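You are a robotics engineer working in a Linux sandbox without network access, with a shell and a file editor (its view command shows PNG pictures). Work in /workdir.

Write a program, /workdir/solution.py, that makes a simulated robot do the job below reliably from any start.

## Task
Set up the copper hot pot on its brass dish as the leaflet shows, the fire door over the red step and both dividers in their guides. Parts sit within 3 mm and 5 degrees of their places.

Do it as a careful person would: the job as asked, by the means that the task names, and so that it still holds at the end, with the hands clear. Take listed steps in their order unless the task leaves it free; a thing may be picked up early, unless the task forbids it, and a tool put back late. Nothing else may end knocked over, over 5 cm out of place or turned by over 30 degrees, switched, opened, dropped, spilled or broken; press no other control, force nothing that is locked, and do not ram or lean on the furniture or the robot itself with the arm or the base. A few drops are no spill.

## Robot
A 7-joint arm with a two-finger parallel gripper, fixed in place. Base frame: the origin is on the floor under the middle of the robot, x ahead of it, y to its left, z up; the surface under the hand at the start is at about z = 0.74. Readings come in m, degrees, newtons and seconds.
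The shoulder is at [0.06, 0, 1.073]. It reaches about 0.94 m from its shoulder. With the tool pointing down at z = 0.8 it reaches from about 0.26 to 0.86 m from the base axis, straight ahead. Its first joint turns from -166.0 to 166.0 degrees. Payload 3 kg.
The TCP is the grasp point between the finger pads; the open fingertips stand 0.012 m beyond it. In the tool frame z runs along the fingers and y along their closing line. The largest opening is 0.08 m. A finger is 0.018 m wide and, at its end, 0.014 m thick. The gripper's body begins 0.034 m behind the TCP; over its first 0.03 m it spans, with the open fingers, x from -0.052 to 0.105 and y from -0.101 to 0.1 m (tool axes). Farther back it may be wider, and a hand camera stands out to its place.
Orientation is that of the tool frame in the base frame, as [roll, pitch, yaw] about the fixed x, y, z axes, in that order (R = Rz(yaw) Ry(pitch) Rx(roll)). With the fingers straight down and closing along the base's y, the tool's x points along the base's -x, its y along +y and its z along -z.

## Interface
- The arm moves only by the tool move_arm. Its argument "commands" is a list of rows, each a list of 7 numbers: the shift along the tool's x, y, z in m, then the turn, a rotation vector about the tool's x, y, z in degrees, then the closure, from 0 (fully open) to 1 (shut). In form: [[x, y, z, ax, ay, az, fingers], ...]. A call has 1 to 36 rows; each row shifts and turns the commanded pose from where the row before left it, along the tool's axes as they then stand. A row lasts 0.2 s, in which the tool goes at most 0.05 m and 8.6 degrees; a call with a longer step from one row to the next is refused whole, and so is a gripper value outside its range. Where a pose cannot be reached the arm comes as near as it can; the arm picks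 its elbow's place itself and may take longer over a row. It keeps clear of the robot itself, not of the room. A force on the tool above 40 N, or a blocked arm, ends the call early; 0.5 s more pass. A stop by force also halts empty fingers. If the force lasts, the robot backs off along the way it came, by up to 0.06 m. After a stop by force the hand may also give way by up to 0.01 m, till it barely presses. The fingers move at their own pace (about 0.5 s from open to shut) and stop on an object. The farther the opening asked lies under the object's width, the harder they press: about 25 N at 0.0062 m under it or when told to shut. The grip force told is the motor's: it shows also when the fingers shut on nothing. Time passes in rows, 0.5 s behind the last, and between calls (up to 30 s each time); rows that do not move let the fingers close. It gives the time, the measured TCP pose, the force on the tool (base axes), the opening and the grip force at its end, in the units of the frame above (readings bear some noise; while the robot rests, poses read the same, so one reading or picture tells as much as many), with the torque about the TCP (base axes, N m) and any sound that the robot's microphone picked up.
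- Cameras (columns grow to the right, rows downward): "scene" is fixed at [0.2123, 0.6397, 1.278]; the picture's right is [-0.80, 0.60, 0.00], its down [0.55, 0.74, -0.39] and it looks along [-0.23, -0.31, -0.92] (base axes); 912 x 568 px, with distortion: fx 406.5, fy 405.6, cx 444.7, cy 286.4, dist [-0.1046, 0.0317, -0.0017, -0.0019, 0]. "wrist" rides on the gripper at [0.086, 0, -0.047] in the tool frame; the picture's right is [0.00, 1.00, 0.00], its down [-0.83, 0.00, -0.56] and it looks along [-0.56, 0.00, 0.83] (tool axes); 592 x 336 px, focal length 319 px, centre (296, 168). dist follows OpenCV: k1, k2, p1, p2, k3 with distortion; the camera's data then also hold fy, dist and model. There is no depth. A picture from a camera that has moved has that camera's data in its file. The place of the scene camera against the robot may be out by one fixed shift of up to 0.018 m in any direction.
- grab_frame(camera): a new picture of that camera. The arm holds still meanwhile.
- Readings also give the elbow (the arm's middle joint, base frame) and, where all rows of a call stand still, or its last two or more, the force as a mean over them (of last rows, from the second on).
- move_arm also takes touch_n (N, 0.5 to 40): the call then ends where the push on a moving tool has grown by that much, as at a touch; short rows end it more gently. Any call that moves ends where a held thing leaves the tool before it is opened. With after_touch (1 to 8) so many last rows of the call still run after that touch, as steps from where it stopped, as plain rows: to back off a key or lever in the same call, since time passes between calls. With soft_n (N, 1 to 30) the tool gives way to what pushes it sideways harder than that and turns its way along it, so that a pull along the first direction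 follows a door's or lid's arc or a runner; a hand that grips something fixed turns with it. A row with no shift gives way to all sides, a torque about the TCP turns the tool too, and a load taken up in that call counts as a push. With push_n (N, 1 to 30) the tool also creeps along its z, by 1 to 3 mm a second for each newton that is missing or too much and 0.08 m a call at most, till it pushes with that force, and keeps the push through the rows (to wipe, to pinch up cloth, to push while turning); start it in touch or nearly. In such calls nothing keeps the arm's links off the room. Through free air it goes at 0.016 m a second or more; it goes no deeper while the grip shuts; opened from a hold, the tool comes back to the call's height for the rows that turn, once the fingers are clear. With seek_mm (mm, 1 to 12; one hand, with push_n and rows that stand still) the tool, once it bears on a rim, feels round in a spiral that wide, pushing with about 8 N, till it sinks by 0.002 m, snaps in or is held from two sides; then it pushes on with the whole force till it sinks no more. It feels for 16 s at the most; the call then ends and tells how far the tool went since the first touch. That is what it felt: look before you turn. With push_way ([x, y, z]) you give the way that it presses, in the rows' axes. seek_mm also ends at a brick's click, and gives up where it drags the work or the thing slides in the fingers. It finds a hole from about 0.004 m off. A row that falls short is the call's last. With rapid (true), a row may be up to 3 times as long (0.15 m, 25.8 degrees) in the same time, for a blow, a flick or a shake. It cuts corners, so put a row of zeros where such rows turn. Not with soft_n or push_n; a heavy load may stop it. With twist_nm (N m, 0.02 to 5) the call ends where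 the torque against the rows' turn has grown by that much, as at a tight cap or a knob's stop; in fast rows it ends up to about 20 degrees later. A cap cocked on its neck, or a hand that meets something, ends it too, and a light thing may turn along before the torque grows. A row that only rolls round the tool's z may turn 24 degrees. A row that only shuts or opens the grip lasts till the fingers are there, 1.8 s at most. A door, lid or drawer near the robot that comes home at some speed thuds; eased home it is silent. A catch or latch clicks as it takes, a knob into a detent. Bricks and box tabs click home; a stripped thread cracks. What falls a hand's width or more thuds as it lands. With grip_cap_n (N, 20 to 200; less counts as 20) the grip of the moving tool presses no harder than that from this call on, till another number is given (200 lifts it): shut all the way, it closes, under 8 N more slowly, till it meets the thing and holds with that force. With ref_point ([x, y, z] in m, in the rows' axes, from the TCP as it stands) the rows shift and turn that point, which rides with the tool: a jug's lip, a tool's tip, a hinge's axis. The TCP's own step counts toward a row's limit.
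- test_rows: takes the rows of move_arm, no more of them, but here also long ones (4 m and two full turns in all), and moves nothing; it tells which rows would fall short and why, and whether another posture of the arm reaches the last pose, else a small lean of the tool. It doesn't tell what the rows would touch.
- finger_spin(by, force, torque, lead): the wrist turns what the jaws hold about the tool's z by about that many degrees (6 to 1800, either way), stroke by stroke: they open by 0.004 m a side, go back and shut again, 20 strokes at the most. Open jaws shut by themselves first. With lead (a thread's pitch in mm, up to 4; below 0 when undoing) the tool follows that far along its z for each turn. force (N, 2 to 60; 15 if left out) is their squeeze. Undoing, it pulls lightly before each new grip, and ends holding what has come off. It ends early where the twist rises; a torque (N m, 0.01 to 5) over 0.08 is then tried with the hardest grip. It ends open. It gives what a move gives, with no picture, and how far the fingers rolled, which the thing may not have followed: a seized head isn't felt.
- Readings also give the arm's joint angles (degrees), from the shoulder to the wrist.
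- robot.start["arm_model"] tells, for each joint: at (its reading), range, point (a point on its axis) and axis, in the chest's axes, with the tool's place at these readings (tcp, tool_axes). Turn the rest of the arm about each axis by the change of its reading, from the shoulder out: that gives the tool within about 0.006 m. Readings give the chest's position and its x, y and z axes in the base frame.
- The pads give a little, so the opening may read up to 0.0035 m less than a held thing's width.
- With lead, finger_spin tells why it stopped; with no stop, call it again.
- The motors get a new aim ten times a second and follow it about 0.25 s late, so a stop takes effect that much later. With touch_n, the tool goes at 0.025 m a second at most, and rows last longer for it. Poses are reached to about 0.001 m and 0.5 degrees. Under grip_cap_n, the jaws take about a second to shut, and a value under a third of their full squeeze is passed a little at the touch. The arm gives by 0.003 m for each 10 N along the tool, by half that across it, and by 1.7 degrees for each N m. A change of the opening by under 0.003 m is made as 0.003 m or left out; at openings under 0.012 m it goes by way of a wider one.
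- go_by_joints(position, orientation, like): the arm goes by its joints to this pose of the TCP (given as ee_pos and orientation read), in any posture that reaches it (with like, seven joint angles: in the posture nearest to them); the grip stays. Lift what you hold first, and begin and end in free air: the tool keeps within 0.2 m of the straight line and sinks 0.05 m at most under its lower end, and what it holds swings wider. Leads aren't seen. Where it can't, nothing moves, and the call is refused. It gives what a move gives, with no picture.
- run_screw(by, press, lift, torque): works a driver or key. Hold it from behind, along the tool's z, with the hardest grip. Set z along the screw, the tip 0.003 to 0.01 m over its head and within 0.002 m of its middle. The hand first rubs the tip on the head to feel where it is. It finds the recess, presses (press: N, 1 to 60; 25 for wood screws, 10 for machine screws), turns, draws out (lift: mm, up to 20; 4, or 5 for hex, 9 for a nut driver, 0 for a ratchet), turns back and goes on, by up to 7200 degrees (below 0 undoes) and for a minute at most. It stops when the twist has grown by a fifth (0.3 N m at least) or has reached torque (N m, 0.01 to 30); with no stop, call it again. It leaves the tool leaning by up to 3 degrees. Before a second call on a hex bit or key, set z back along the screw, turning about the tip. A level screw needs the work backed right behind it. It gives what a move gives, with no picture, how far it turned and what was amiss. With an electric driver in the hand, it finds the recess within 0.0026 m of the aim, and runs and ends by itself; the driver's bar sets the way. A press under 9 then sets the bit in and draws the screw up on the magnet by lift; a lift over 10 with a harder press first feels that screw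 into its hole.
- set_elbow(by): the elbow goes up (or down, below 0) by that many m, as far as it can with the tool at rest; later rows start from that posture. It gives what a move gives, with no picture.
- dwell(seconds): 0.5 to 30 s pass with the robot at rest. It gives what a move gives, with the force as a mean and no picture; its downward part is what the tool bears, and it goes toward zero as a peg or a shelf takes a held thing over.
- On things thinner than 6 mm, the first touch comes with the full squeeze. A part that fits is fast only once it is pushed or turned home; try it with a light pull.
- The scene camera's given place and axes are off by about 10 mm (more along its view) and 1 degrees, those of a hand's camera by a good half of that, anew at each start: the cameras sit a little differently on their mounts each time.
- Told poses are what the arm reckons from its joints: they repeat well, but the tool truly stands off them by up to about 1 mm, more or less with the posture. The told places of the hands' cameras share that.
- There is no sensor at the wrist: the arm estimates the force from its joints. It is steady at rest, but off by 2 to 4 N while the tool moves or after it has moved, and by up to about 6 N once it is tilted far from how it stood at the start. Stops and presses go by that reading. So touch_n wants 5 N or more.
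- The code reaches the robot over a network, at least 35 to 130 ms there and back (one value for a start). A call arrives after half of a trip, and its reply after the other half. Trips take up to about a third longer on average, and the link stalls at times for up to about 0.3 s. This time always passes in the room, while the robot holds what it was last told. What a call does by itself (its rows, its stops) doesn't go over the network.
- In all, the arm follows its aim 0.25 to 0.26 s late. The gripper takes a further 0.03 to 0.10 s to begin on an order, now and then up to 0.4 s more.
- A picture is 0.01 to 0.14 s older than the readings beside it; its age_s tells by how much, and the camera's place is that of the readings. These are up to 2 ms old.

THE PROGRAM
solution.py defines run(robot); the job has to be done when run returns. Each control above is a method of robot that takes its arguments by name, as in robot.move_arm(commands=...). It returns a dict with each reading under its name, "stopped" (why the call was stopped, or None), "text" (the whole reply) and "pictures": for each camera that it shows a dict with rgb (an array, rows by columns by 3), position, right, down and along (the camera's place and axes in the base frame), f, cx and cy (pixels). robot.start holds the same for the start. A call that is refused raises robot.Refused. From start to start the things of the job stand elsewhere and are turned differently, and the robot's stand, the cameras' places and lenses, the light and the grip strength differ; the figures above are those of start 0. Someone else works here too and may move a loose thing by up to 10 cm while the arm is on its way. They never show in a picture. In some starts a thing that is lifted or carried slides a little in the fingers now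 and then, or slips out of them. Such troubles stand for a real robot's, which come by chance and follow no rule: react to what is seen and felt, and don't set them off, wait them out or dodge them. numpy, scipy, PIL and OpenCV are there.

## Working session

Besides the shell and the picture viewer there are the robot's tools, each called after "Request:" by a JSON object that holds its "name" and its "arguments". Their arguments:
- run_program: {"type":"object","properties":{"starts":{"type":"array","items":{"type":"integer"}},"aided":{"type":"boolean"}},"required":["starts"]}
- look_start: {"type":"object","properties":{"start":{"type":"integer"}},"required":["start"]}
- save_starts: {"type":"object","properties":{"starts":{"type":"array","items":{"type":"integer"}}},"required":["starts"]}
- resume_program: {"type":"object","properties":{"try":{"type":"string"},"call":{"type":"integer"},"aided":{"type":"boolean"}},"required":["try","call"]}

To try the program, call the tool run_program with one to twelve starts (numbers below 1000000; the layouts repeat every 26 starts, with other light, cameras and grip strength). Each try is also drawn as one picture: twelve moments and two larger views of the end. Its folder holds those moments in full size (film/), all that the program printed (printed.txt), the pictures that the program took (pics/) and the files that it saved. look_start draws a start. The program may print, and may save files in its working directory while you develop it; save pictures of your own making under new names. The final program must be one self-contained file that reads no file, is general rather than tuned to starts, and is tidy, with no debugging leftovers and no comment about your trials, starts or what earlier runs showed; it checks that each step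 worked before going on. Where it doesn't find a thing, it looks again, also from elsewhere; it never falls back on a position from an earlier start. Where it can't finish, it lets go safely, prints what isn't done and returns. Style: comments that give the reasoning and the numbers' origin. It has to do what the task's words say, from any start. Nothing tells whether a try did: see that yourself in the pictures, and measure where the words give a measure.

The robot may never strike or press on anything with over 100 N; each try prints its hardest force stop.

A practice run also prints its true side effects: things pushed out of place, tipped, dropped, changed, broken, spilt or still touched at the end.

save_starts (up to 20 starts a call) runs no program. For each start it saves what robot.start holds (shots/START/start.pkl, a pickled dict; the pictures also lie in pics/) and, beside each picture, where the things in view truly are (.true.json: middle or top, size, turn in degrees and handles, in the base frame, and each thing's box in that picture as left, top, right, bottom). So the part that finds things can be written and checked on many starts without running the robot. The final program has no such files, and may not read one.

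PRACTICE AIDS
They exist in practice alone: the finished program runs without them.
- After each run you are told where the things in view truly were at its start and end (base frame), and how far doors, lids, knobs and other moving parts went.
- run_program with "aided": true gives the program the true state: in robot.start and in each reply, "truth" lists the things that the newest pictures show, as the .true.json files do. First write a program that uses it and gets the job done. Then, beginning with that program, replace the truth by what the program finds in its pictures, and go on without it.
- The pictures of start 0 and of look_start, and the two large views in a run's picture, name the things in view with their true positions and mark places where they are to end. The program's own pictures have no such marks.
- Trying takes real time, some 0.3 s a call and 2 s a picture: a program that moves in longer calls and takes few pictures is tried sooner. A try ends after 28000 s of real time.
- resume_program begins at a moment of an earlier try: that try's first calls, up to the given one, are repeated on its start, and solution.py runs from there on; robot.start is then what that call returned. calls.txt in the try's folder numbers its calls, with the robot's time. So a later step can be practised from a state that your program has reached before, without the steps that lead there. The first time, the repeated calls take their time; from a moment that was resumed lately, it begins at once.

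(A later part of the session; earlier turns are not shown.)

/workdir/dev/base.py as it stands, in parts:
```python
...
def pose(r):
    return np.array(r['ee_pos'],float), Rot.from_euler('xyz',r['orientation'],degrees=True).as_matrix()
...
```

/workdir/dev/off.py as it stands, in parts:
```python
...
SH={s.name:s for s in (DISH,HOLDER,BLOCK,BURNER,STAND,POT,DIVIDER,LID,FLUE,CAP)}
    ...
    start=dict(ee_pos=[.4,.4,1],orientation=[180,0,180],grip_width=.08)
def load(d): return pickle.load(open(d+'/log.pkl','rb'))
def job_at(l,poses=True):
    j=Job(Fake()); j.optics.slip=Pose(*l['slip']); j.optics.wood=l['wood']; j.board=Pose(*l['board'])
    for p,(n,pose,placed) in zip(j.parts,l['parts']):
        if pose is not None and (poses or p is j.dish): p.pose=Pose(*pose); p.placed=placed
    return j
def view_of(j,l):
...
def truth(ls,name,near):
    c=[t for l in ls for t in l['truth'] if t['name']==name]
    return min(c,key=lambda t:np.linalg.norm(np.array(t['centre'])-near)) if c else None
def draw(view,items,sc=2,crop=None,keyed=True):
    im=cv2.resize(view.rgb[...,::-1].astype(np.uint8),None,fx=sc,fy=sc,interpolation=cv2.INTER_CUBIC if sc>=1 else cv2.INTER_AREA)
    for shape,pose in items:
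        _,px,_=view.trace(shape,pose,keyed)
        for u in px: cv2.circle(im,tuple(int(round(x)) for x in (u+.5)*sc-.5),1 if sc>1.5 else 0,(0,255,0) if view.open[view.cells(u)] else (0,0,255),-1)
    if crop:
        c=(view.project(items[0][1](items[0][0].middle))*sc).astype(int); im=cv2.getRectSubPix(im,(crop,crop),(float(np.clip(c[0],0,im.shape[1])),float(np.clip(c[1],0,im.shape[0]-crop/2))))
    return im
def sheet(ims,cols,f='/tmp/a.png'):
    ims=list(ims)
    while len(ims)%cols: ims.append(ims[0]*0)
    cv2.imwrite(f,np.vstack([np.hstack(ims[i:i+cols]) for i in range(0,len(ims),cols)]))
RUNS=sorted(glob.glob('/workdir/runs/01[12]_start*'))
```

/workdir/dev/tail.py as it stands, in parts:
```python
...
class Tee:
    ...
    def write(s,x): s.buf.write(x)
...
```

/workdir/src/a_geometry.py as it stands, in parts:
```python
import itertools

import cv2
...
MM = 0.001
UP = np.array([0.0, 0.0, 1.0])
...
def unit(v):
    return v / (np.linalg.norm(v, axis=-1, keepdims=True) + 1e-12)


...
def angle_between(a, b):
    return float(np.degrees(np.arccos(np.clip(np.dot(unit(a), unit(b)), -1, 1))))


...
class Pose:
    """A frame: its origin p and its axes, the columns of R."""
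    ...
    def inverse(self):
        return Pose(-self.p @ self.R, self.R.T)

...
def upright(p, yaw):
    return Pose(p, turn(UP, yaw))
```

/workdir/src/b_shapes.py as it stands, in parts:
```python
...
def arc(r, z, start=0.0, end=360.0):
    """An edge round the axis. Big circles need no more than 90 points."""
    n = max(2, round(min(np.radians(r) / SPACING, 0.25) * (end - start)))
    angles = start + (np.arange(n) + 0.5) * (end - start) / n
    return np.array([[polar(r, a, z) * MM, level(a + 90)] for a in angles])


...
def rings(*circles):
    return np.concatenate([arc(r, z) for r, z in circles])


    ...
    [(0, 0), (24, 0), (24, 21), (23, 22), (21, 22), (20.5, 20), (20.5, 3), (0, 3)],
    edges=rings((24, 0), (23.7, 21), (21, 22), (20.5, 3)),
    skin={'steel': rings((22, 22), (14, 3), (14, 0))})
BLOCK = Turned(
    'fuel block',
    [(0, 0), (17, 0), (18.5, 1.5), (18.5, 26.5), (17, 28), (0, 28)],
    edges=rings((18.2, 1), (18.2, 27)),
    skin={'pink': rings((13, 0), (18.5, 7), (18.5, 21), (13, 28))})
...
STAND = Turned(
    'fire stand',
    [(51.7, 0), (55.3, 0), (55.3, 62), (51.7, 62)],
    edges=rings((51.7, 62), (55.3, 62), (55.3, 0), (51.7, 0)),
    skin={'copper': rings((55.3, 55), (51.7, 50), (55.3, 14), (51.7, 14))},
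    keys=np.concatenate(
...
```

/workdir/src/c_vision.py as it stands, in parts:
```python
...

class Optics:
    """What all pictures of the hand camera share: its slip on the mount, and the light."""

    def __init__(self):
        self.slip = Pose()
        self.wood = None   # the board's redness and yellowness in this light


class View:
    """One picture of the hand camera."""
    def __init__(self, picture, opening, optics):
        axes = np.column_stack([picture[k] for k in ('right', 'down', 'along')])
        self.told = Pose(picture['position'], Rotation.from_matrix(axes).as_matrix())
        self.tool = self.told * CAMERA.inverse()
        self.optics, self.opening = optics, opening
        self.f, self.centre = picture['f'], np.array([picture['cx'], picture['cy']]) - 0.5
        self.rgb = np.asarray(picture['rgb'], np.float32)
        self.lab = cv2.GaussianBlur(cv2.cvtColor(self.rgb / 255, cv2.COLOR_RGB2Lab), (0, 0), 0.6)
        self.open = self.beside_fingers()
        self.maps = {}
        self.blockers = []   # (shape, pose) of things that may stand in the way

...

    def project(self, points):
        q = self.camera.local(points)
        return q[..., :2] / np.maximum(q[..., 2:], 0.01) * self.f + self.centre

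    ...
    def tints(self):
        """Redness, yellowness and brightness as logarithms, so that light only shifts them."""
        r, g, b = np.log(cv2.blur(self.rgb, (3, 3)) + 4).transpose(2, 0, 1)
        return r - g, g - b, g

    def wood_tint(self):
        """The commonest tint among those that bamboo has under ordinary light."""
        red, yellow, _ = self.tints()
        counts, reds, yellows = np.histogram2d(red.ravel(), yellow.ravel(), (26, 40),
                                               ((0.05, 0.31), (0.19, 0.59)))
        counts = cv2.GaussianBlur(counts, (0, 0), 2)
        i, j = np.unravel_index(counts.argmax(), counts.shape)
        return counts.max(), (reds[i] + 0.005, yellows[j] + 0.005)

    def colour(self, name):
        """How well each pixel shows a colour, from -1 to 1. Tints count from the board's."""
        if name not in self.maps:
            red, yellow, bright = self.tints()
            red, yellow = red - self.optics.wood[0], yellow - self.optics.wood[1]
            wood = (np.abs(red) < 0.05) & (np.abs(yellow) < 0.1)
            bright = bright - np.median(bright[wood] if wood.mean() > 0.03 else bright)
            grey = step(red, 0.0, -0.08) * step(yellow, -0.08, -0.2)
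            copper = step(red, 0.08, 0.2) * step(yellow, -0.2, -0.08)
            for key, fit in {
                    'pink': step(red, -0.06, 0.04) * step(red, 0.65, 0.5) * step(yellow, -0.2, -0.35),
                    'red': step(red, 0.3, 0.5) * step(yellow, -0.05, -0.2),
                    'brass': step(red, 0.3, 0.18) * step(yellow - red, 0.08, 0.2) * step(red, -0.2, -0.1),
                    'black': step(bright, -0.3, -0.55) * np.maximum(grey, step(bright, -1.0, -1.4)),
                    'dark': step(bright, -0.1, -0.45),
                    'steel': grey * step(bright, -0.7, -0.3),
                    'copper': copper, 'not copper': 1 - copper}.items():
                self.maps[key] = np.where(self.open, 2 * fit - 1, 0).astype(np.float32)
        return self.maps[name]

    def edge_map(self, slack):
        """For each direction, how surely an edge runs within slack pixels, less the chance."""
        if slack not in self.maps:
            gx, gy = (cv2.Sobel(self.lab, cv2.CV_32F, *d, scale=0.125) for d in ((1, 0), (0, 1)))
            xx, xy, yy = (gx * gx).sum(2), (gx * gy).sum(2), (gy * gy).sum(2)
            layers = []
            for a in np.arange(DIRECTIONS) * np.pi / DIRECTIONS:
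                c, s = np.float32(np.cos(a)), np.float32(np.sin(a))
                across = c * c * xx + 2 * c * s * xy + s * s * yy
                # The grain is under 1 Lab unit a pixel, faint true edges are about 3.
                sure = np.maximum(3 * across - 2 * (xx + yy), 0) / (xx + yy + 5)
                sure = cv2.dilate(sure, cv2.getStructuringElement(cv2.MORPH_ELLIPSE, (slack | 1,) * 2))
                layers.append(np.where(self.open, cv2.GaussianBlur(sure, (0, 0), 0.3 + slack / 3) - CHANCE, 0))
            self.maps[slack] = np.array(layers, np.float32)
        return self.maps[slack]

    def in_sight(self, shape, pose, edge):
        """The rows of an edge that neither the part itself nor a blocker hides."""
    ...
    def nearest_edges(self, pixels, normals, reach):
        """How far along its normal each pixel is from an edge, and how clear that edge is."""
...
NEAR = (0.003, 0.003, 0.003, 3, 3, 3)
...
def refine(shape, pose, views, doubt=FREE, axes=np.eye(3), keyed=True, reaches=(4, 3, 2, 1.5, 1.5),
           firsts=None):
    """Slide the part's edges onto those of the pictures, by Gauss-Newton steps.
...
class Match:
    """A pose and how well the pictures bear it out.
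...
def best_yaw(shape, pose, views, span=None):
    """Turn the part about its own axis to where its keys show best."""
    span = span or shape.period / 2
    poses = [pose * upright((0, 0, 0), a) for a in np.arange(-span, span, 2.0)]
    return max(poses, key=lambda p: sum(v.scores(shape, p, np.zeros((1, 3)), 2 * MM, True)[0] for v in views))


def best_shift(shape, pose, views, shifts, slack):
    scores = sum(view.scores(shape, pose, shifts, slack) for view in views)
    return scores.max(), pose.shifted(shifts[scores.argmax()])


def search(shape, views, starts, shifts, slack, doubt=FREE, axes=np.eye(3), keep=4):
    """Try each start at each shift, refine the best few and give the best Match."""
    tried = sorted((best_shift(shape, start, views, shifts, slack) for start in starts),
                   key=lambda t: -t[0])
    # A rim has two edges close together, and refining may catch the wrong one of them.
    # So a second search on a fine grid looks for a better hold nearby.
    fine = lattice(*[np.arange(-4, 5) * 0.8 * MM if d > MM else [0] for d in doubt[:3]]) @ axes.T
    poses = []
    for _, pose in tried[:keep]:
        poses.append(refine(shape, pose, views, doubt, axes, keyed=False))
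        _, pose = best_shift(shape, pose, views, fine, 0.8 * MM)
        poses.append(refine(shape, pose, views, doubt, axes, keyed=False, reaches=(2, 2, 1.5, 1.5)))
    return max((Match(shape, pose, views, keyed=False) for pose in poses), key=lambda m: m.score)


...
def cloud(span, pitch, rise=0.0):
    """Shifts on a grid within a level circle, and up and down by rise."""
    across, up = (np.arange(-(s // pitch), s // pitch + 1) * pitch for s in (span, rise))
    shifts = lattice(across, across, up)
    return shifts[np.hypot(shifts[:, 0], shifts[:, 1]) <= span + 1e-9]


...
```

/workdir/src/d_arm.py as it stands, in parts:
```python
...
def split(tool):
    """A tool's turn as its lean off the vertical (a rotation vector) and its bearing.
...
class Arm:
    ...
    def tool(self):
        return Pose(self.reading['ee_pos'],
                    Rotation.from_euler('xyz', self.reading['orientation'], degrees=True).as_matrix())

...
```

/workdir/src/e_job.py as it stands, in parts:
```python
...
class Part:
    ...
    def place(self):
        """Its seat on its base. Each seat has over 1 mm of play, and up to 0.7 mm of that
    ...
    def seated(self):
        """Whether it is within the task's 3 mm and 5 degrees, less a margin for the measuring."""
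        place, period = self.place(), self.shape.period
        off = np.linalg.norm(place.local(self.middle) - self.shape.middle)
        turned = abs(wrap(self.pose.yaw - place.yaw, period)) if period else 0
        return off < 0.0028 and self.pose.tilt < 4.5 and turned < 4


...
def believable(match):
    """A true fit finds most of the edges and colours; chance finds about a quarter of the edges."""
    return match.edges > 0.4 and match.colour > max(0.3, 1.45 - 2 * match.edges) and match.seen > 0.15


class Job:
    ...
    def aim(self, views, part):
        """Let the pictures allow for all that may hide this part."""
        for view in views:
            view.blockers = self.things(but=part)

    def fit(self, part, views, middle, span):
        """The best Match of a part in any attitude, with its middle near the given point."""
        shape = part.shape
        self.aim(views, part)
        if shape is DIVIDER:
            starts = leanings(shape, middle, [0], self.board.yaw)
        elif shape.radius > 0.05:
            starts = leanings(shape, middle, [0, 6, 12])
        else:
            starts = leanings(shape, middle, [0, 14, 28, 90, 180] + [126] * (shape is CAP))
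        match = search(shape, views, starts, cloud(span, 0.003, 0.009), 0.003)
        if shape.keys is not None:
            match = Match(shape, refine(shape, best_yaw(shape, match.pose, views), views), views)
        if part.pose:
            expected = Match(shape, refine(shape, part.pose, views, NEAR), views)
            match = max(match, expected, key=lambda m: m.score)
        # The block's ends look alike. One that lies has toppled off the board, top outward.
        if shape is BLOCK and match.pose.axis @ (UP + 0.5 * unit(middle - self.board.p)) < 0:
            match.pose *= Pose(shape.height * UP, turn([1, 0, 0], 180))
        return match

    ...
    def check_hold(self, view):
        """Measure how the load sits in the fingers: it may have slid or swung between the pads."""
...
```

```bash
cd /workdir && cat > dev/o4.py <<'E'
# fit ring (r,z) of the shapes on upright true parts
exec(open('/workdir/dev/off.py').read())
RINGS={'fuel holder':[(24,0),(23.7,21),(21,22),(20.5,3)],'fuel block':[(18.5,1),(18.5,26)],'burner ring':[(28,0),(28,23),(25,26),(11.5,26)],
 'fire stand':[(51.7,62),(55.3,62),(55.3,0),(51.7,0)],'copper pot':[(97,64),(86,64),(20.5,102),(18.3,102)],'ring lid':[(92,7.5),(62.5,16.5),(57,18),(26,36),(22,36)],
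 'flue pipe':[(20,63),(16,63),(21.3,10),(15.5,.5)],'damper cap':[(21,8),(13.5,.5),(7.5,15),(7.7,26.5),(5.5,29)]}
data={}
for d in RUNS:
    L=load(d); j=job_at(L[-1])
    for i,l in enumerate(L[:-1]):
        if l['name']=='' and L[i+1]['part']==l['part'] and L[i-1]['part']!=l['part'] and l['part'] in RINGS:
            sh=SH[l['part']]; t=truth(L[i:i+2],l['part'],0)
            if t['tilt']>0: continue
            vs=[View(x['pic'],x['w'],j.optics) for x in L[i:i+2]]
            p=upright(np.array(t['centre'])-sh.middle,t['yaw'] or 0)
            for v in vs: v.blockers=[(q.shape,q.pose) for q in j.parts if q.pose and q.name!=l['part']]
            data.setdefault(l['part'],[]).append((vs,p))
for name,rg in RINGS.items():
    sh=SH[name]; rg=np.array(rg,float); D=data[name]; old=rg.copy()
    for it in range(5):
        sh.edges=rings(*rg); acc=[[] for _ in rg]
        for vs,p0 in D:
            # height from the truth, x and y from the fit
            p=refine(sh,p0,vs,(.002,.002,1e-5,1e-3,1e-3,1e-3),keyed=False,reaches=(2,1.5))
            for v in vs:
                for k,(r,z) in enumerate(rg):
                    e=v.in_sight(sh,p,arc(r,z))
                    if len(e)<2: continue
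                    px=v.project(p(e[:,0])); al=unit(v.project(p(e[:,0]+MM*e[:,1]))-px); n=al[:,::-1]*[1,-1]
                    o,c=v.nearest_edges(px,n,2)
                    rad=unit(e[:,0]*[1,1,0])
                    J=np.c_[((v.project(p(e[:,0]+MM*rad))-px)*n).sum(1),((v.project(p(e[:,0]+MM*UP))-px)*n).sum(1)]
                    acc[k].append(np.c_[J,o,c/(1+(o/.7)**2),c*np.exp(-o**2)])
        hit=[]
        for k,a in enumerate(acc):
            a=np.vstack(a); W=a[:,3:4]; rg[k]+=np.linalg.solve(a[:,:2].T@(a[:,:2]*W)+np.eye(2)*5,a[:,:2].T@(a[:,2]*W[:,0])); hit.append(a[:,4].mean())
    print(name,len(D)); 
    for a,b,h in zip(old,rg,hit): print('    ',a,'->',b,'hit %.2f'%h)
E
python3 dev/o4.py
```

```text
fuel holder 24
     [24.  0.] -> [24.1  0.5] hit 0.34
     [23.7 21. ] -> [23.8 20.4] hit 0.59
     [21. 22.] -> [21.1 21.4] hit 0.65
     [20.5  3. ] -> [20.4  2.8] hit 0.35
fuel block 15
     [18.5  1. ] -> [18.7  1.1] hit 0.75
     [18.5 26. ] -> [18.5 25.7] hit 0.73
burner ring 22
     [28.  0.] -> [27.6 -1.2] hit 0.72
     [28. 23.] -> [27.7 21.8] hit 0.64
     [25. 26.] -> [25.1 25.1] hit 0.48
     [11.5 26. ] -> [11.8 25. ] hit 0.64
fire stand 17
     [51.7 62. ] -> [51.7 61.2] hit 0.72
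     [55.3 62. ] -> [55.6 61.3] hit 0.70
     [55.3  0. ] -> [55.3 -1.3] hit 0.47
     [51.7  0. ] -> [51.9 -0.8] hit 0.58
copper pot 24
     [97. 64.] -> [97.1 63.2] hit 0.83
     [86. 64.] -> [85.8 62.9] hit 0.83
     [ 20.5 102. ] -> [ 20.7 101.1] hit 0.80
     [ 18.3 102. ] -> [ 18.3 101. ] hit 0.82
ring lid 23
     [92.   7.5] -> [92.2  6.8] hit 0.81
     [62.5 16.5] -> [62.7 15.7] hit 0.79
     [57. 18.] -> [57.  17.3] hit 0.83
     [26. 36.] -> [26.3 35.2] hit 0.86
     [22. 36.] -> [22.2 35.2] hit 0.88Traceback (most recent call last):
  File "/workdir/dev/o4.py", line 35, in <module>
    a=np.vstack(a); W=a[:,3:4]; rg[k]+=np.linalg.solve(a[:,:2].T@(a[:,:2]*W)+np.eye(2)*5,a[:,:2].T@(a[:,2]*W[:,0])); hit.append(a[:,4].mean())
    return _nx.concatenate(arrs, 0, dtype=dtype, casting=casting)
           ~~~~~~~~~~~~~~~^^^^^^^^^^^^^^^^^^^^^^^^^^^^^^^^^^^^^^^
ValueError: need at least one array to concatenate
```

```bash
cd /workdir && cp -r src dev/src_v1 && python3 - <<'E'
import re
def sub(f,a,b):
    s=open(f).read(); assert s.count(a)==1,(f,a,s.count(a)); open(f,'w').write(s.replace(a,b))
sub('src/a_geometry.py','import itertools\n','import functools\nimport itertools\n')
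sub('src/b_shapes.py','edges=rings((24, 0), (23.7, 21), (21, 22), (20.5, 3))','edges=rings((24, 1), (23.8, 21.2), (21, 22), (20.5, 3.4))')
sub('src/b_shapes.py','edges=rings((18.2, 1), (18.2, 27))','edges=rings((18.5, 1.6), (18.5, 26.4))')
f='src/c_vision.py'
sub(f,"the board's redness and yellowness in this light","the board's redness, yellowness and brightness in this light")
sub(f,"""        self.lab = cv2.GaussianBlur(cv2.cvtColor(self.rgb / 255, cv2.COLOR_RGB2Lab), (0, 0), 0.6)
""","")
sub(f,"""    def project(self, points):
""","""    @functools.cached_property
    def lab(self):
        \"\"\"The picture in Lab, scaled as if the board's green were 120 of 255 in any light,
        but not so far that the grain rises over 1 unit a pixel.\"\"\"
        lab = cv2.GaussianBlur(cv2.cvtColor(self.rgb / 255, cv2.COLOR_RGB2Lab), (0, 0), 0.6)
        grain = np.sqrt(np.median(sum((g * g).sum(axis=2) for g in slopes(lab))))
        return lab * np.float32(min(120 / np.exp(self.optics.wood[2]), 1 / max(grain, 0.1)))

    def project(self, points):
""")
sub(f,"""class Optics:""","""def slopes(image):
    return [cv2.Sobel(image, cv2.CV_32F, *d, scale=0.125) for d in ((1, 0), (0, 1))]


class Optics:""")
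sub(f,"gx, gy = (cv2.Sobel(self.lab, cv2.CV_32F, *d, scale=0.125) for d in ((1, 0), (0, 1)))","gx, gy = slopes(self.lab)")
sub(f,"""        \"\"\"The commonest tint among those that bamboo has under ordinary light.\"\"\"
        red, yellow, _ = self.tints()""","""        \"\"\"The commonest tint among those that bamboo has under ordinary light, and how common.\"\"\"
        red, yellow, bright = self.tints()""")
sub(f,"""        return counts.max(), (reds[i] + 0.005, yellows[j] + 0.005)
""","""        tint = reds[i] + 0.005, yellows[j] + 0.005
        alike = np.argsort(np.hypot(red - tint[0], (yellow - tint[1]) / 2).ravel())[:5000]
        return counts.max(), (*tint, np.median(bright.ravel()[alike]))
""")
sub(f,"""            bright = bright - np.median(bright[wood] if wood.mean() > 0.03 else bright)
""","""            # The arm's shadow darkens close pictures, so the board's brightness is taken anew.
            bright = bright - (np.median(bright[wood]) if wood.mean() > 0.03 else self.optics.wood[2])
""")
sub('dev/off.py',"def load(d): return pickle.load(open(d+'/log.pkl','rb'))","""def load(d):
    L=pickle.load(open(d+'/log.pkl','rb'))
    if len(L[-1]['wood'])==2:
        w=max(View(l['pic'],l['w'],Optics()).wood_tint() for l in L if l['name']=='calibrate')[1]
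        for l in L: l['wood']=w
    return L""")
E
cat > dev/o5.py <<'E'
# edges/colour of true parts in the close looks of the full runs
exec(open('/workdir/dev/off.py').read())
R={}
for d in sorted(glob.glob('/workdir/runs/01[1-5]_start*')):
    L=load(d)
    if d.endswith('72'): L=L[:31]
    for i,l in enumerate(L[:-1]):
        if l['name'] in('','locate') and L[i+1]['part']==l['part'] and L[i+1]['name']==l['name'] and not(i and L[i-1].get('used')):
            l['used']=1
            j=job_at(l); c=[p for p in j.parts if p.name==l['part'] and p.pose and not p.placed]
            if not c: continue
            vs=[View(x['pic'],x['w'],j.optics) for x in L[i:i+2]]
            part=min(c,key=lambda p:np.linalg.norm(vs[0].project(p.middle)-vs[0].centre))
            t=truth(L[i:i+2],part.name,part.middle)
            if not t or np.linalg.norm(part.middle-t['centre'])>.01: continue
            m=j.fit(part,vs,part.middle,.018); ms=[Match(part.shape,m.pose,[v]) for v in vs]
            seat=np.linalg.norm((part.middle-j.dish.pose.p)[:2])<.06
            R.setdefault((part.name,bool(seat)),[]).append([min(x.edges for x in ms),min(x.colour for x in ms),m.edges,np.linalg.norm(m.pose(part.shape.middle)-t['centre'])*1000,abs(m.pose.tilt-t['tilt']) if t['tilt']<80 else 0,int(d.split('start')[1])])
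for k,v in sorted(R.items()):
    v=np.array(v); o=np.argsort(v[:,0])
    print('%-14s seat %d n %2d'%(*k,len(v)),'edges',' '.join('%.2f(%d)'%(v[i,0],v[i,5]) for i in o[:3]),'med %.2f'%np.median(v[:,0]),'| colour min %.2f med %.2f'%(v[:,1].min(),np.median(v[:,1])),'| err med %.1f max %.1f(%d) tilt med %.1f max %.1f(%d)'%(np.median(v[:,3]),v[:,3].max(),v[v[:,3].argmax(),5],np.median(v[:,4]),v[:,4].max(),v[v[:,4].argmax(),5]))
E
time python3 dev/o5.py
```

```text
broth divider  seat 0 n 60 edges 0.51(28) 0.51(28) 0.52(32) med 0.63 | colour min 0.94 med 0.99 | err med 1.5 max 2.9(41) tilt med 0.4 max 1.2(41)
broth divider  seat 1 n 12 edges 0.52(62) 0.60(62) 0.65(70) med 0.70 | colour min 0.76 med 0.93 | err med 1.5 max 3.6(62) tilt med 0.5 max 1.6(46)
burner ring    seat 0 n 32 edges 0.39(32) 0.40(34) 0.40(28) med 0.53 | colour min 0.63 med 0.69 | err med 1.6 max 2.9(33) tilt med 0.3 max 0.9(34)
burner ring    seat 1 n  5 edges 0.50(72) 0.53(62) 0.61(70) med 0.61 | colour min 0.48 med 0.66 | err med 1.4 max 1.9(65) tilt med 0.2 max 0.3(62)
copper pot     seat 0 n 29 edges 0.66(32) 0.66(33) 0.67(40) med 0.79 | colour min 0.76 med 0.80 | err med 1.2 max 2.5(41) tilt med 0.1 max 0.3(33)
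copper pot     seat 1 n  4 edges 0.68(62) 0.71(98) 0.77(70) med 0.74 | colour min 0.80 med 0.82 | err med 1.3 max 1.5(98) tilt med 0.1 max 0.2(98)
damper cap     seat 0 n 27 edges 0.50(33) 0.50(41) 0.50(45) med 0.60 | colour min 0.73 med 0.87 | err med 0.9 max 1.9(33) tilt med 1.5 max 3.1(38)
damper cap     seat 1 n  3 edges 0.57(62) 0.60(70) 0.62(98) med 0.60 | colour min 0.77 med 0.79 | err med 1.2 max 1.2(98) tilt med 1.1 max 1.3(70)
fire stand     seat 0 n 30 edges 0.38(29) 0.52(33) 0.54(32) med 0.61 | colour min 0.81 med 0.86 | err med 1.1 max 2.5(41) tilt med 0.3 max 0.8(45)
fire stand     seat 1 n  4 edges 0.52(62) 0.56(70) 0.59(98) med 0.57 | colour min 0.88 med 0.89 | err med 1.4 max 1.8(62) tilt med 0.3 max 0.6(98)
flue pipe      seat 0 n 27 edges 0.62(70) 0.64(62) 0.65(30) med 0.71 | colour min 0.70 med 0.81 | err med 0.9 max 2.0(33) tilt med 0.1 max 0.4(70)
flue pipe      seat 1 n  3 edges 0.57(62) 0.67(98) 0.67(70) med 0.67 | colour min 0.99 med 1.00 | err med 0.8 max 1.5(62) tilt med 0.2 max 0.2(70)
fuel block     seat 0 n 34 edges 0.53(62) 0.55(62) 0.61(36) med 0.80 | colour min 0.87 med 0.98 | err med 1.1 max 2.4(41) tilt med 0.2 max 1.5(40)
fuel block     seat 1 n  7 edges 0.44(62) 0.51(98) 0.75(72) med 0.78 | colour min 0.90 med 0.95 | err med 1.2 max 1.9(98) tilt med 0.4 max 15.1(98)
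fuel holder    seat 0 n 36 edges 0.49(33) 0.52(46) 0.52(40) med 0.60 | colour min 0.89 med 1.00 | err med 1.3 max 2.6(33) tilt med 0.9 max 1.4(32)
fuel holder    seat 1 n  7 edges 0.56(62) 0.57(62) 0.60(72) med 0.68 | colour min 1.00 med 1.00 | err med 0.9 max 1.6(65) tilt med 1.0 max 1.4(72)
ring lid       seat 0 n 39 edges 0.76(33) 0.78(32) 0.79(70) med 0.84 | colour min 0.82 med 0.93 | err med 1.2 max 2.1(33) tilt med 0.3 max 0.4(33)
ring lid       seat 1 n  3 edges 0.77(70) 0.78(98) 0.78(62) med 0.78 | colour min 0.79 med 0.86 | err med 1.2 max 1.5(62) tilt med 0.3 max 0.5(98)
real	5m43.233s
user	5m41.712s
sys	0m1.347s
```

```bash
cd /workdir && cat > /tmp/t.py <<'E'
exec(open('/workdir/dev/off.py').read())
ims=[]
for run,name,k in (('011_start32','burner ring',0),('011_start34','burner ring',0),('011_start29','fire stand',0),('015_start98','fuel block',2),('015_start62','fuel block',4),('015_start72','burner ring',2)):
    L=load('/workdir/runs/'+run)
    ids=[i for i,l in enumerate(L) if l['part']==name and l['name'] in('','locate')][k:k+2]
    j=job_at(L[ids[0]]); part=[p for p in j.parts if p.name==name][0]
    vs=[View(L[i]['pic'],L[i]['w'],j.optics) for i in ids]
    m=j.fit(part,vs,part.middle,.018); ms=[Match(part.shape,m.pose,[v]) for v in vs]
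    t=truth([L[i] for i in ids],name,0)
    e=Match(part.shape,refine(part.shape,part.pose,vs,NEAR),vs)
    print(run,name,[round(x.edges,2) for x in ms],'score %.0f tilt %.1f'%(m.score,m.pose.tilt),(m.pose(part.shape.middle)-t['centre'])*1000,'| expected %.0f e%.2f tilt %.1f'%(e.score,e.edges,e.pose.tilt))
    for v in vs:
        sc=1.5 if part.shape is STAND else 3
        ims.append(cv2.getRectSubPix(draw(v,[(part.shape,m.pose)],sc),(330,330),tuple(v.project(m.pose(part.shape.middle))*sc)))
sheet(ims,4)
E
python3 /tmp/t.py
```

```text
011_start32 burner ring [np.float64(0.39), np.float64(0.49)] score 85 tilt 0.1 [-0.1  0.5 -0.9] | expected 85 e0.44 tilt 0.1
011_start34 burner ring [np.float64(0.49), np.float64(0.4)] score 106 tilt 18.1 [-0.5  0.4 -0.6] | expected 43 e0.24 tilt 2.0
011_start29 fire stand [np.float64(0.38), np.float64(0.44)] score 198 tilt 11.5 [-0.8 -0.7  0.1] | expected 30 e0.22 tilt 1.6
015_start98 fuel block [np.float64(0.51), np.float64(0.58)] score 69 tilt 15.1 [ 0.4  1.6 -1.1] | expected 68 e0.54 tilt 2.7
015_start62 fuel block [np.float64(0.44), np.float64(0.81)] score 77 tilt 0.7 [-1.3 -0.6 -0.6] | expected 37 e0.30 tilt 1.1
015_start72 burner ring [np.float64(0.5), np.float64(0.62)] score 97 tilt 0.2 [-0.1  0.2 -0.8] | expected 96 e0.56 tilt 0.2
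```

View /tmp/a.png

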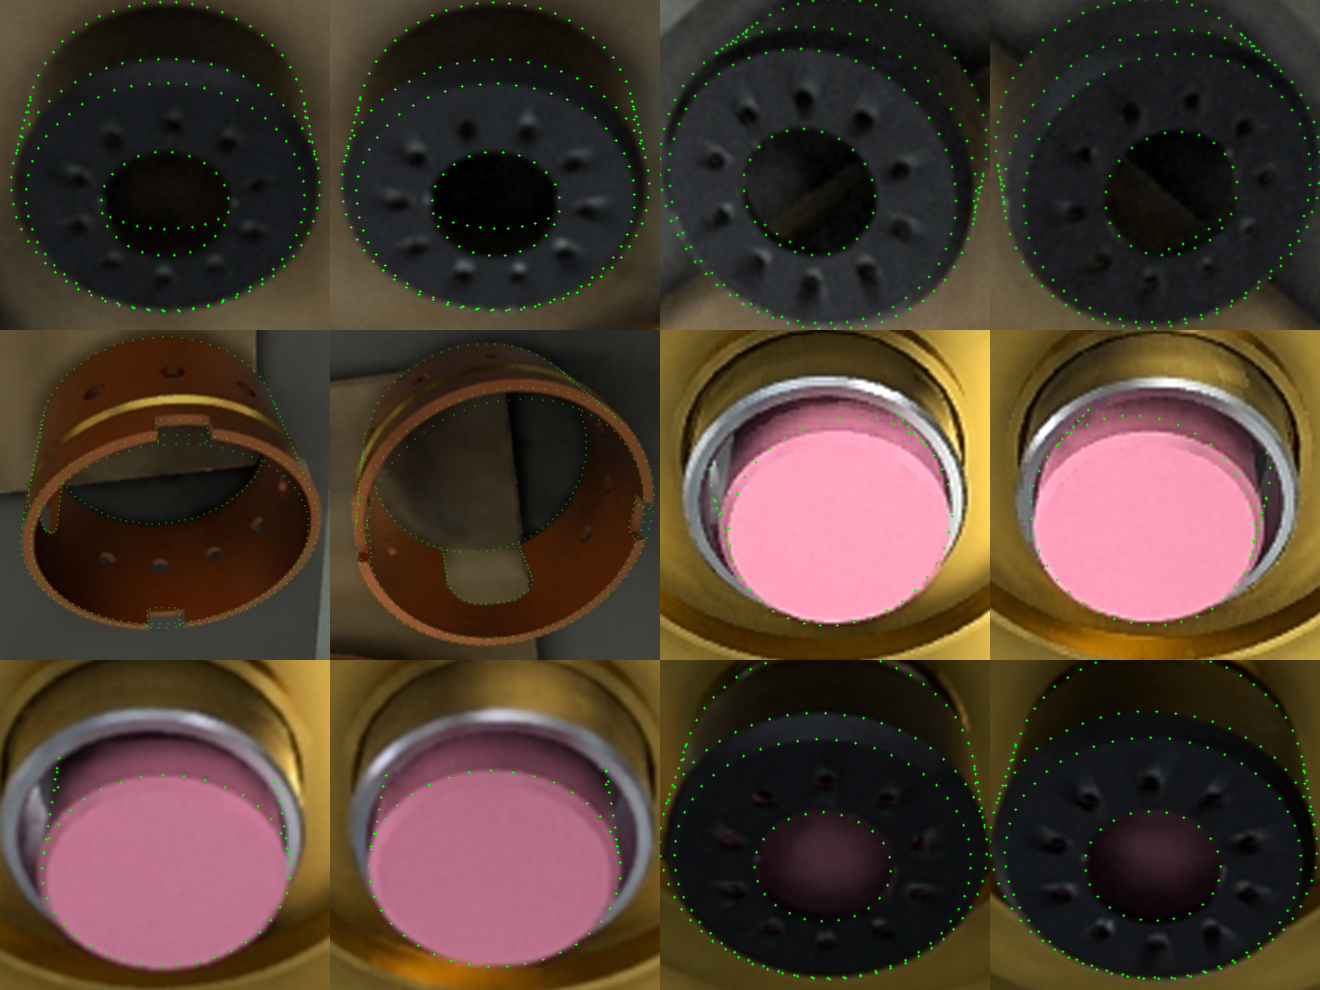

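```bash
cd /workdir && cat > /tmp/t.py <<'E'
exec(open('/workdir/dev/off.py').read())
for run in ('015_start98','015_start62','015_start70','015_start72','013_start39','013_start46','014_start65'):
    L=load('/workdir/runs/'+run)
    for i,l in enumerate(L):
        if l['part']=='fuel block' and l['name']=='locate':
            j=job_at(l); t=truth([l],'fuel block',0)
            if np.linalg.norm((np.array(t['centre'])-j.dish.pose.p)[:2])>.02: continue
            v=View(l['pic'],l['w'],j.optics); j.parts[2].pose=Pose(np.array(t['centre'])-BLOCK.middle); o='%s %d '%(run,i)
            for part in j.parts[:3]:
                j.aim([v],part); m=search(part.shape,[v],[upright(part.pose.p,part.pose.yaw)],cloud(.004,.001),.001,(.004,.004,1e-5,1e-3,1e-3,1e-3))
                o+=' %s %s e%.2f'%(part.name[-6:],(m.pose.p-j.dish.pose.p)[:2]*1000,m.edges)
            print(o,'true',(np.array(t['centre'])-truth([l],'brass dish',0)['centre'])[:2]*1000,t['tilt'])
E
python3 /tmp/t.py
```

```text
015_start98 21  s dish [ 0.1 -0.1] e0.77 holder [-0.1 -0.9] e0.81  block [-1.4 -2.1] e0.90 true [-1. -2.] 0
015_start98 22  s dish [0.1 0.2] e0.74 holder [-0.7 -0. ] e0.78  block [-2.  -1.3] e0.89 true [-1. -2.] 0
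015_start98 31  s dish [-0.2 -0.2] e0.77 holder [-0.9 -1. ] e0.77  block [-0.4 -0.9] e0.84 true [0. 0.] 0
015_start98 32  s dish [-0.2 -0.2] e0.73 holder [-1.5 -0.4] e0.75  block [-0.9 -0.4] e0.88 true [0. 0.] 0
015_start62 25  s dish [0.3 0.5] e0.57 holder [-0.  -0.1] e0.61  block [-1.7 -0.7] e0.78 true [-2.  0.] 0
015_start62 26  s dish [-0.  -0.1] e0.68 holder [-1.3  0.1] e0.68  block [-2.9 -0.6] e0.80 true [-2.  0.] 0
015_start70 21  s dish [-0.1 -0.3] e0.69 holder [ 0.5 -0.5] e0.74  block [0.5 1.1] e0.85 true [0. 2.] 0
015_start70 22  s dish [-0. -0.] e0.76 holder [-0.1 -0.4] e0.73  block [-0.1  1.3] e0.83 true [0. 2.] 0
015_start72 22  s dish [-0.2 -0. ] e0.81 holder [-0.7 -0.9] e0.74  block [ 0.5 -0.3] e0.88 true [1. 0.] 0
015_start72 23  s dish [0.1 0.1] e0.81 holder [-0.9  0. ] e0.74  block [0.5 0.2] e0.80 true [1. 0.] 0
014_start65 24  s dish [-0.1  0. ] e0.80 holder [-0.6 -0.9] e0.76  block [-0.8 -1.7] e0.85 true [-1. -1.] 0
014_start65 25  s dish [0.  0.2] e0.80 holder [-1.4 -0.8] e0.76  block [-1.9 -1.6] e0.83 true [-1. -1.] 0
```

```bash
cd /workdir && for r in runs/01[3-5]_start*; do echo $r $(sed -n '/== fuel block/,/== burner/p' $r/full.txt | grep -E "seat:|true rel" | sed -E 's/.*gap ([-0-9.]+) short ([0-9]+) lean ([0-9]+).*/gap \1 short \2 lean \3/; s/.*true rel dish//' | tr '\n' ' '); done
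python3 - <<'E'
def sub(f,a,b):
    s=open(f).read(); assert s.count(a)==1,(f,a,s.count(a)); open(f,'w').write(s.replace(a,b))
sub('/workdir/src/c_vision.py','''    """Try each start at each shift, refine the best few and give the best Match."""
    tried = sorted((best_shift(shape, start, views, shifts, slack) for start in starts),
                   key=lambda t: -t[0])
''','''    """Try each start at each shift, refine the first and the best few, and give the best Match."""
    tried = [best_shift(shape, start, views, shifts, slack) for start in starts]
    tried[1:] = sorted(tried[1:], key=lambda t: -t[0])
''')
sub('/workdir/src/e_job.py','''        if shape.keys is not None:
            match = Match(shape, refine(shape, best_yaw(shape, match.pose, views), views), views)
        if part.pose:
            expected = Match(shape, refine(shape, part.pose, views, NEAR), views)
            match = max(match, expected, key=lambda m: m.score)
''','''        if part.pose:
            expected = search(shape, views, [part.pose], cloud(5 * MM, MM, MM), MM, NEAR)
            match = max(match, expected, key=lambda m: m.score)
        if shape.keys is not None:
            match = Match(shape, refine(shape, best_yaw(shape, match.pose, views), views), views)
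''')
E
cat > /tmp/t.py <<'E'
exec(open('/workdir/dev/off.py').read())
H={};F={}
for d in sorted(glob.glob('/workdir/runs/01[3-5]_start*')):
    L=load(d); first=None
    if d.endswith('72'): L=L[:31]
    for i,l in enumerate(L):
        if l['load']:
            j=job_at(l); part=[p for p in j.parts if p.name==l['load'][0]][0]; hold=Pose(*l['load'][1:]); j.load=(part,hold)
            v=View(l['pic'],l['w'],j.optics); m=j.check_hold(v); now=v.tool.inverse()*m.pose
            if l['name']=='pick_up': first=(now,m)
            elif first:
                H.setdefault(part.name,[]).append('%.1f/%.1f(%.2f,%d)'%(np.linalg.norm(now.p-first[0].p)*1000,angle_between(now.axis,first[0].axis),min(m.edges,first[1].edges),min(m.count,first[1].count)))
        if l['name']=='locate' and i+2<len(L) and L[i+2]['part']!=l['part'] and L[i+1]['name']=='locate' and L[i+1]['part']==l['part']:
            j=job_at(L[i+2]); part=next(p for p in j.parts if not p.placed); vs=[View(x['pic'],x['w'],j.optics) for x in L[i:i+2]]
            part.pose=part.place(); m=j.fit(part,vs,part.middle,.015); part.pose=m.pose
            F.setdefault(part.name,[]).append('e%.2f c%.2f%s%s'%(m.edges,m.colour,'B'*bool(believable(m)),'S'*bool(part.seated())))
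for k,v in H.items(): print('%-14s'%k,' '.join(v))
for k,v in F.items(): print('%-14s'%k,' | '.join(v))
E
python3 /tmp/t.py
```

```text
runs/013_start39
runs/013_start46
runs/014_start62
runs/014_start65 gap 4.1 short 4 lean 0 [-1. -1. 9.]
runs/014_start70 gap 4.1 short 4 lean 0
runs/015_start62 gap 3.9 short 4 lean 0 [-1.4 -1.4 9. ]
runs/015_start70 gap 5.3 short 4 lean 0 [0. 2. 9.]
runs/015_start72 gap 1.8 short 2 lean 0 [0.7 0.7 9. ]
runs/015_start98 gap 4.2 short 4 lean 0 [ 0.7 -2.1 9. ] gap 3.6 short 0 lean 8 gap 3.3 short 0 lean 8 gap 6.5 short 0 lean 8 gap 3.2 short 0 lean 8 gap 3.5 short 0 lean 8 gap 2.5 short 2 lean 0 [0. 0. 9.]
fuel holder    0.6/0.4(0.57,27) 0.2/0.1(0.70,67) 0.2/0.1(0.58,68) 0.3/0.5(0.69,37) 0.4/0.0(0.58,68) 0.8/0.4(0.55,67) 1.1/0.3(0.54,69)
fuel block     0.2/0.2(0.61,34) 0.5/0.1(0.72,34) 0.7/1.8(0.74,25) 1.0/0.9(0.73,34) 0.8/0.8(0.64,35) 6.2/4.6(0.42,34) 6.2/0.5(0.27,47) 6.8/4.6(0.48,37)
burner ring    0.1/0.1(0.73,66) 2.1/2.6(0.71,32) 0.9/0.7(0.64,60) 0.3/0.3(0.69,64) 0.2/0.2(0.63,68)
fire stand     2.9/0.5(0.48,96) 0.5/1.6(0.56,52) 0.3/0.2(0.60,99) 0.3/0.2(0.60,100)
copper pot     0.0/0.0(0.67,105) 1.3/1.5(0.45,61) 0.0/0.0(0.64,121) 0.0/0.0(0.63,120)
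broth divider  14.0/3.1(0.59,69) 8.3/4.0(0.63,44) 10.5/8.2(0.40,48) 2.9/0.7(0.46,43) 13.6/3.9(0.59,59) 13.8/12.4(0.28,34) 10.5/11.8(0.63,52) 10.6/0.2(0.67,44)
ring lid       0.2/0.1(0.63,116) 0.1/0.1(0.47,196) 0.1/0.0(0.72,169)
flue pipe      0.6/1.8(0.65,46) 1.5/4.7(0.66,45) 0.9/2.9(0.59,42)
damper cap     4.8/8.9(0.33,35) 2.4/4.3(0.50,36) 1.2/0.4(0.47,39)
fuel block     e0.44 c0.00 | e0.49 c0.00 | e0.43 c0.00 | e0.39 c0.00 | e0.48 c0.00 | e0.53 c0.00 | e0.49 c0.00
burner ring    e0.38 c0.05 | e0.31 c0.02 | e0.34 c0.03 | e0.37 c0.01 | e0.36 c0.07
fire stand     e0.28 c0.18 | e0.14 c0.28 | e0.22 c0.21 | e0.23 c0.22
copper pot     e0.18 c0.24 | e0.12 c0.28 | e0.09 c0.29 | e0.15 c0.28
broth divider  e0.35 c0.95 | e0.32 c1.00 | e0.31 c1.00 | e0.41 c0.91B
ring lid       e0.24 c0.16 | e0.12 c0.23 | e0.19 c0.08 | e0.20 c0.05
flue pipe      e0.26 c0.95 | e0.25 c0.91S | e0.33 c0.91
damper cap     e0.29 c0.27 | e0.27 c0.31 | e0.32 c0.28sed: can't read runs/013_start39/full.txt: No such file or directory
sed: can't read runs/013_start46/full.txt: No such file or directory
```

```bash
cd /workdir && cat > /tmp/t.py <<'E'
exec(open('/workdir/dev/off.py').read())
for d in sorted(glob.glob('/workdir/runs/01[1-5]_start*')):
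    L=pickle.load(open(d+'/log.pkl','rb')); seen={}; held=set()
    for i,l in enumerate(L):
        if l['load']: held.add(l['load'][0])
        for t in l['truth']:
            if t['name'] not in SH or 'divider' in t['name'] or t['name'] in held: continue
            o=seen.get(t['name'])
            if o and np.linalg.norm(np.array(o[0]['centre'])-t['centre'])>.004:
                print(d[-11:],t['name'],'pic',o[1],'->',i,l['name'],l['part'],'by',(np.array(t['centre'])-o[0]['centre'])*1000,'yaw',o[0]['yaw'],t['yaw'],'tilt',o[0]['tilt'],t['tilt'])
            seen[t['name']]=(t,i)
E
python3 /tmp/t.py
```

```text
011_start30 fire stand pic 10 -> 11  fuel block by [ 7. 79. -9.] yaw -46.0 -71.0 tilt 10 0
012_start45 copper pot pic 13 -> 14  copper pot by [-53. -10.   0.] yaw -45.0 -45.0 tilt 0 0
013_start46 fuel holder pic 17 -> 18 pick_up fuel holder by [82. 42.  0.] yaw 46.0 42.0 tilt 0 0
015_start98 burner ring pic 34 -> 35 pick_up burner ring by [ 54. -30.   0.] yaw -45.0 -47.0 tilt 0 0
```

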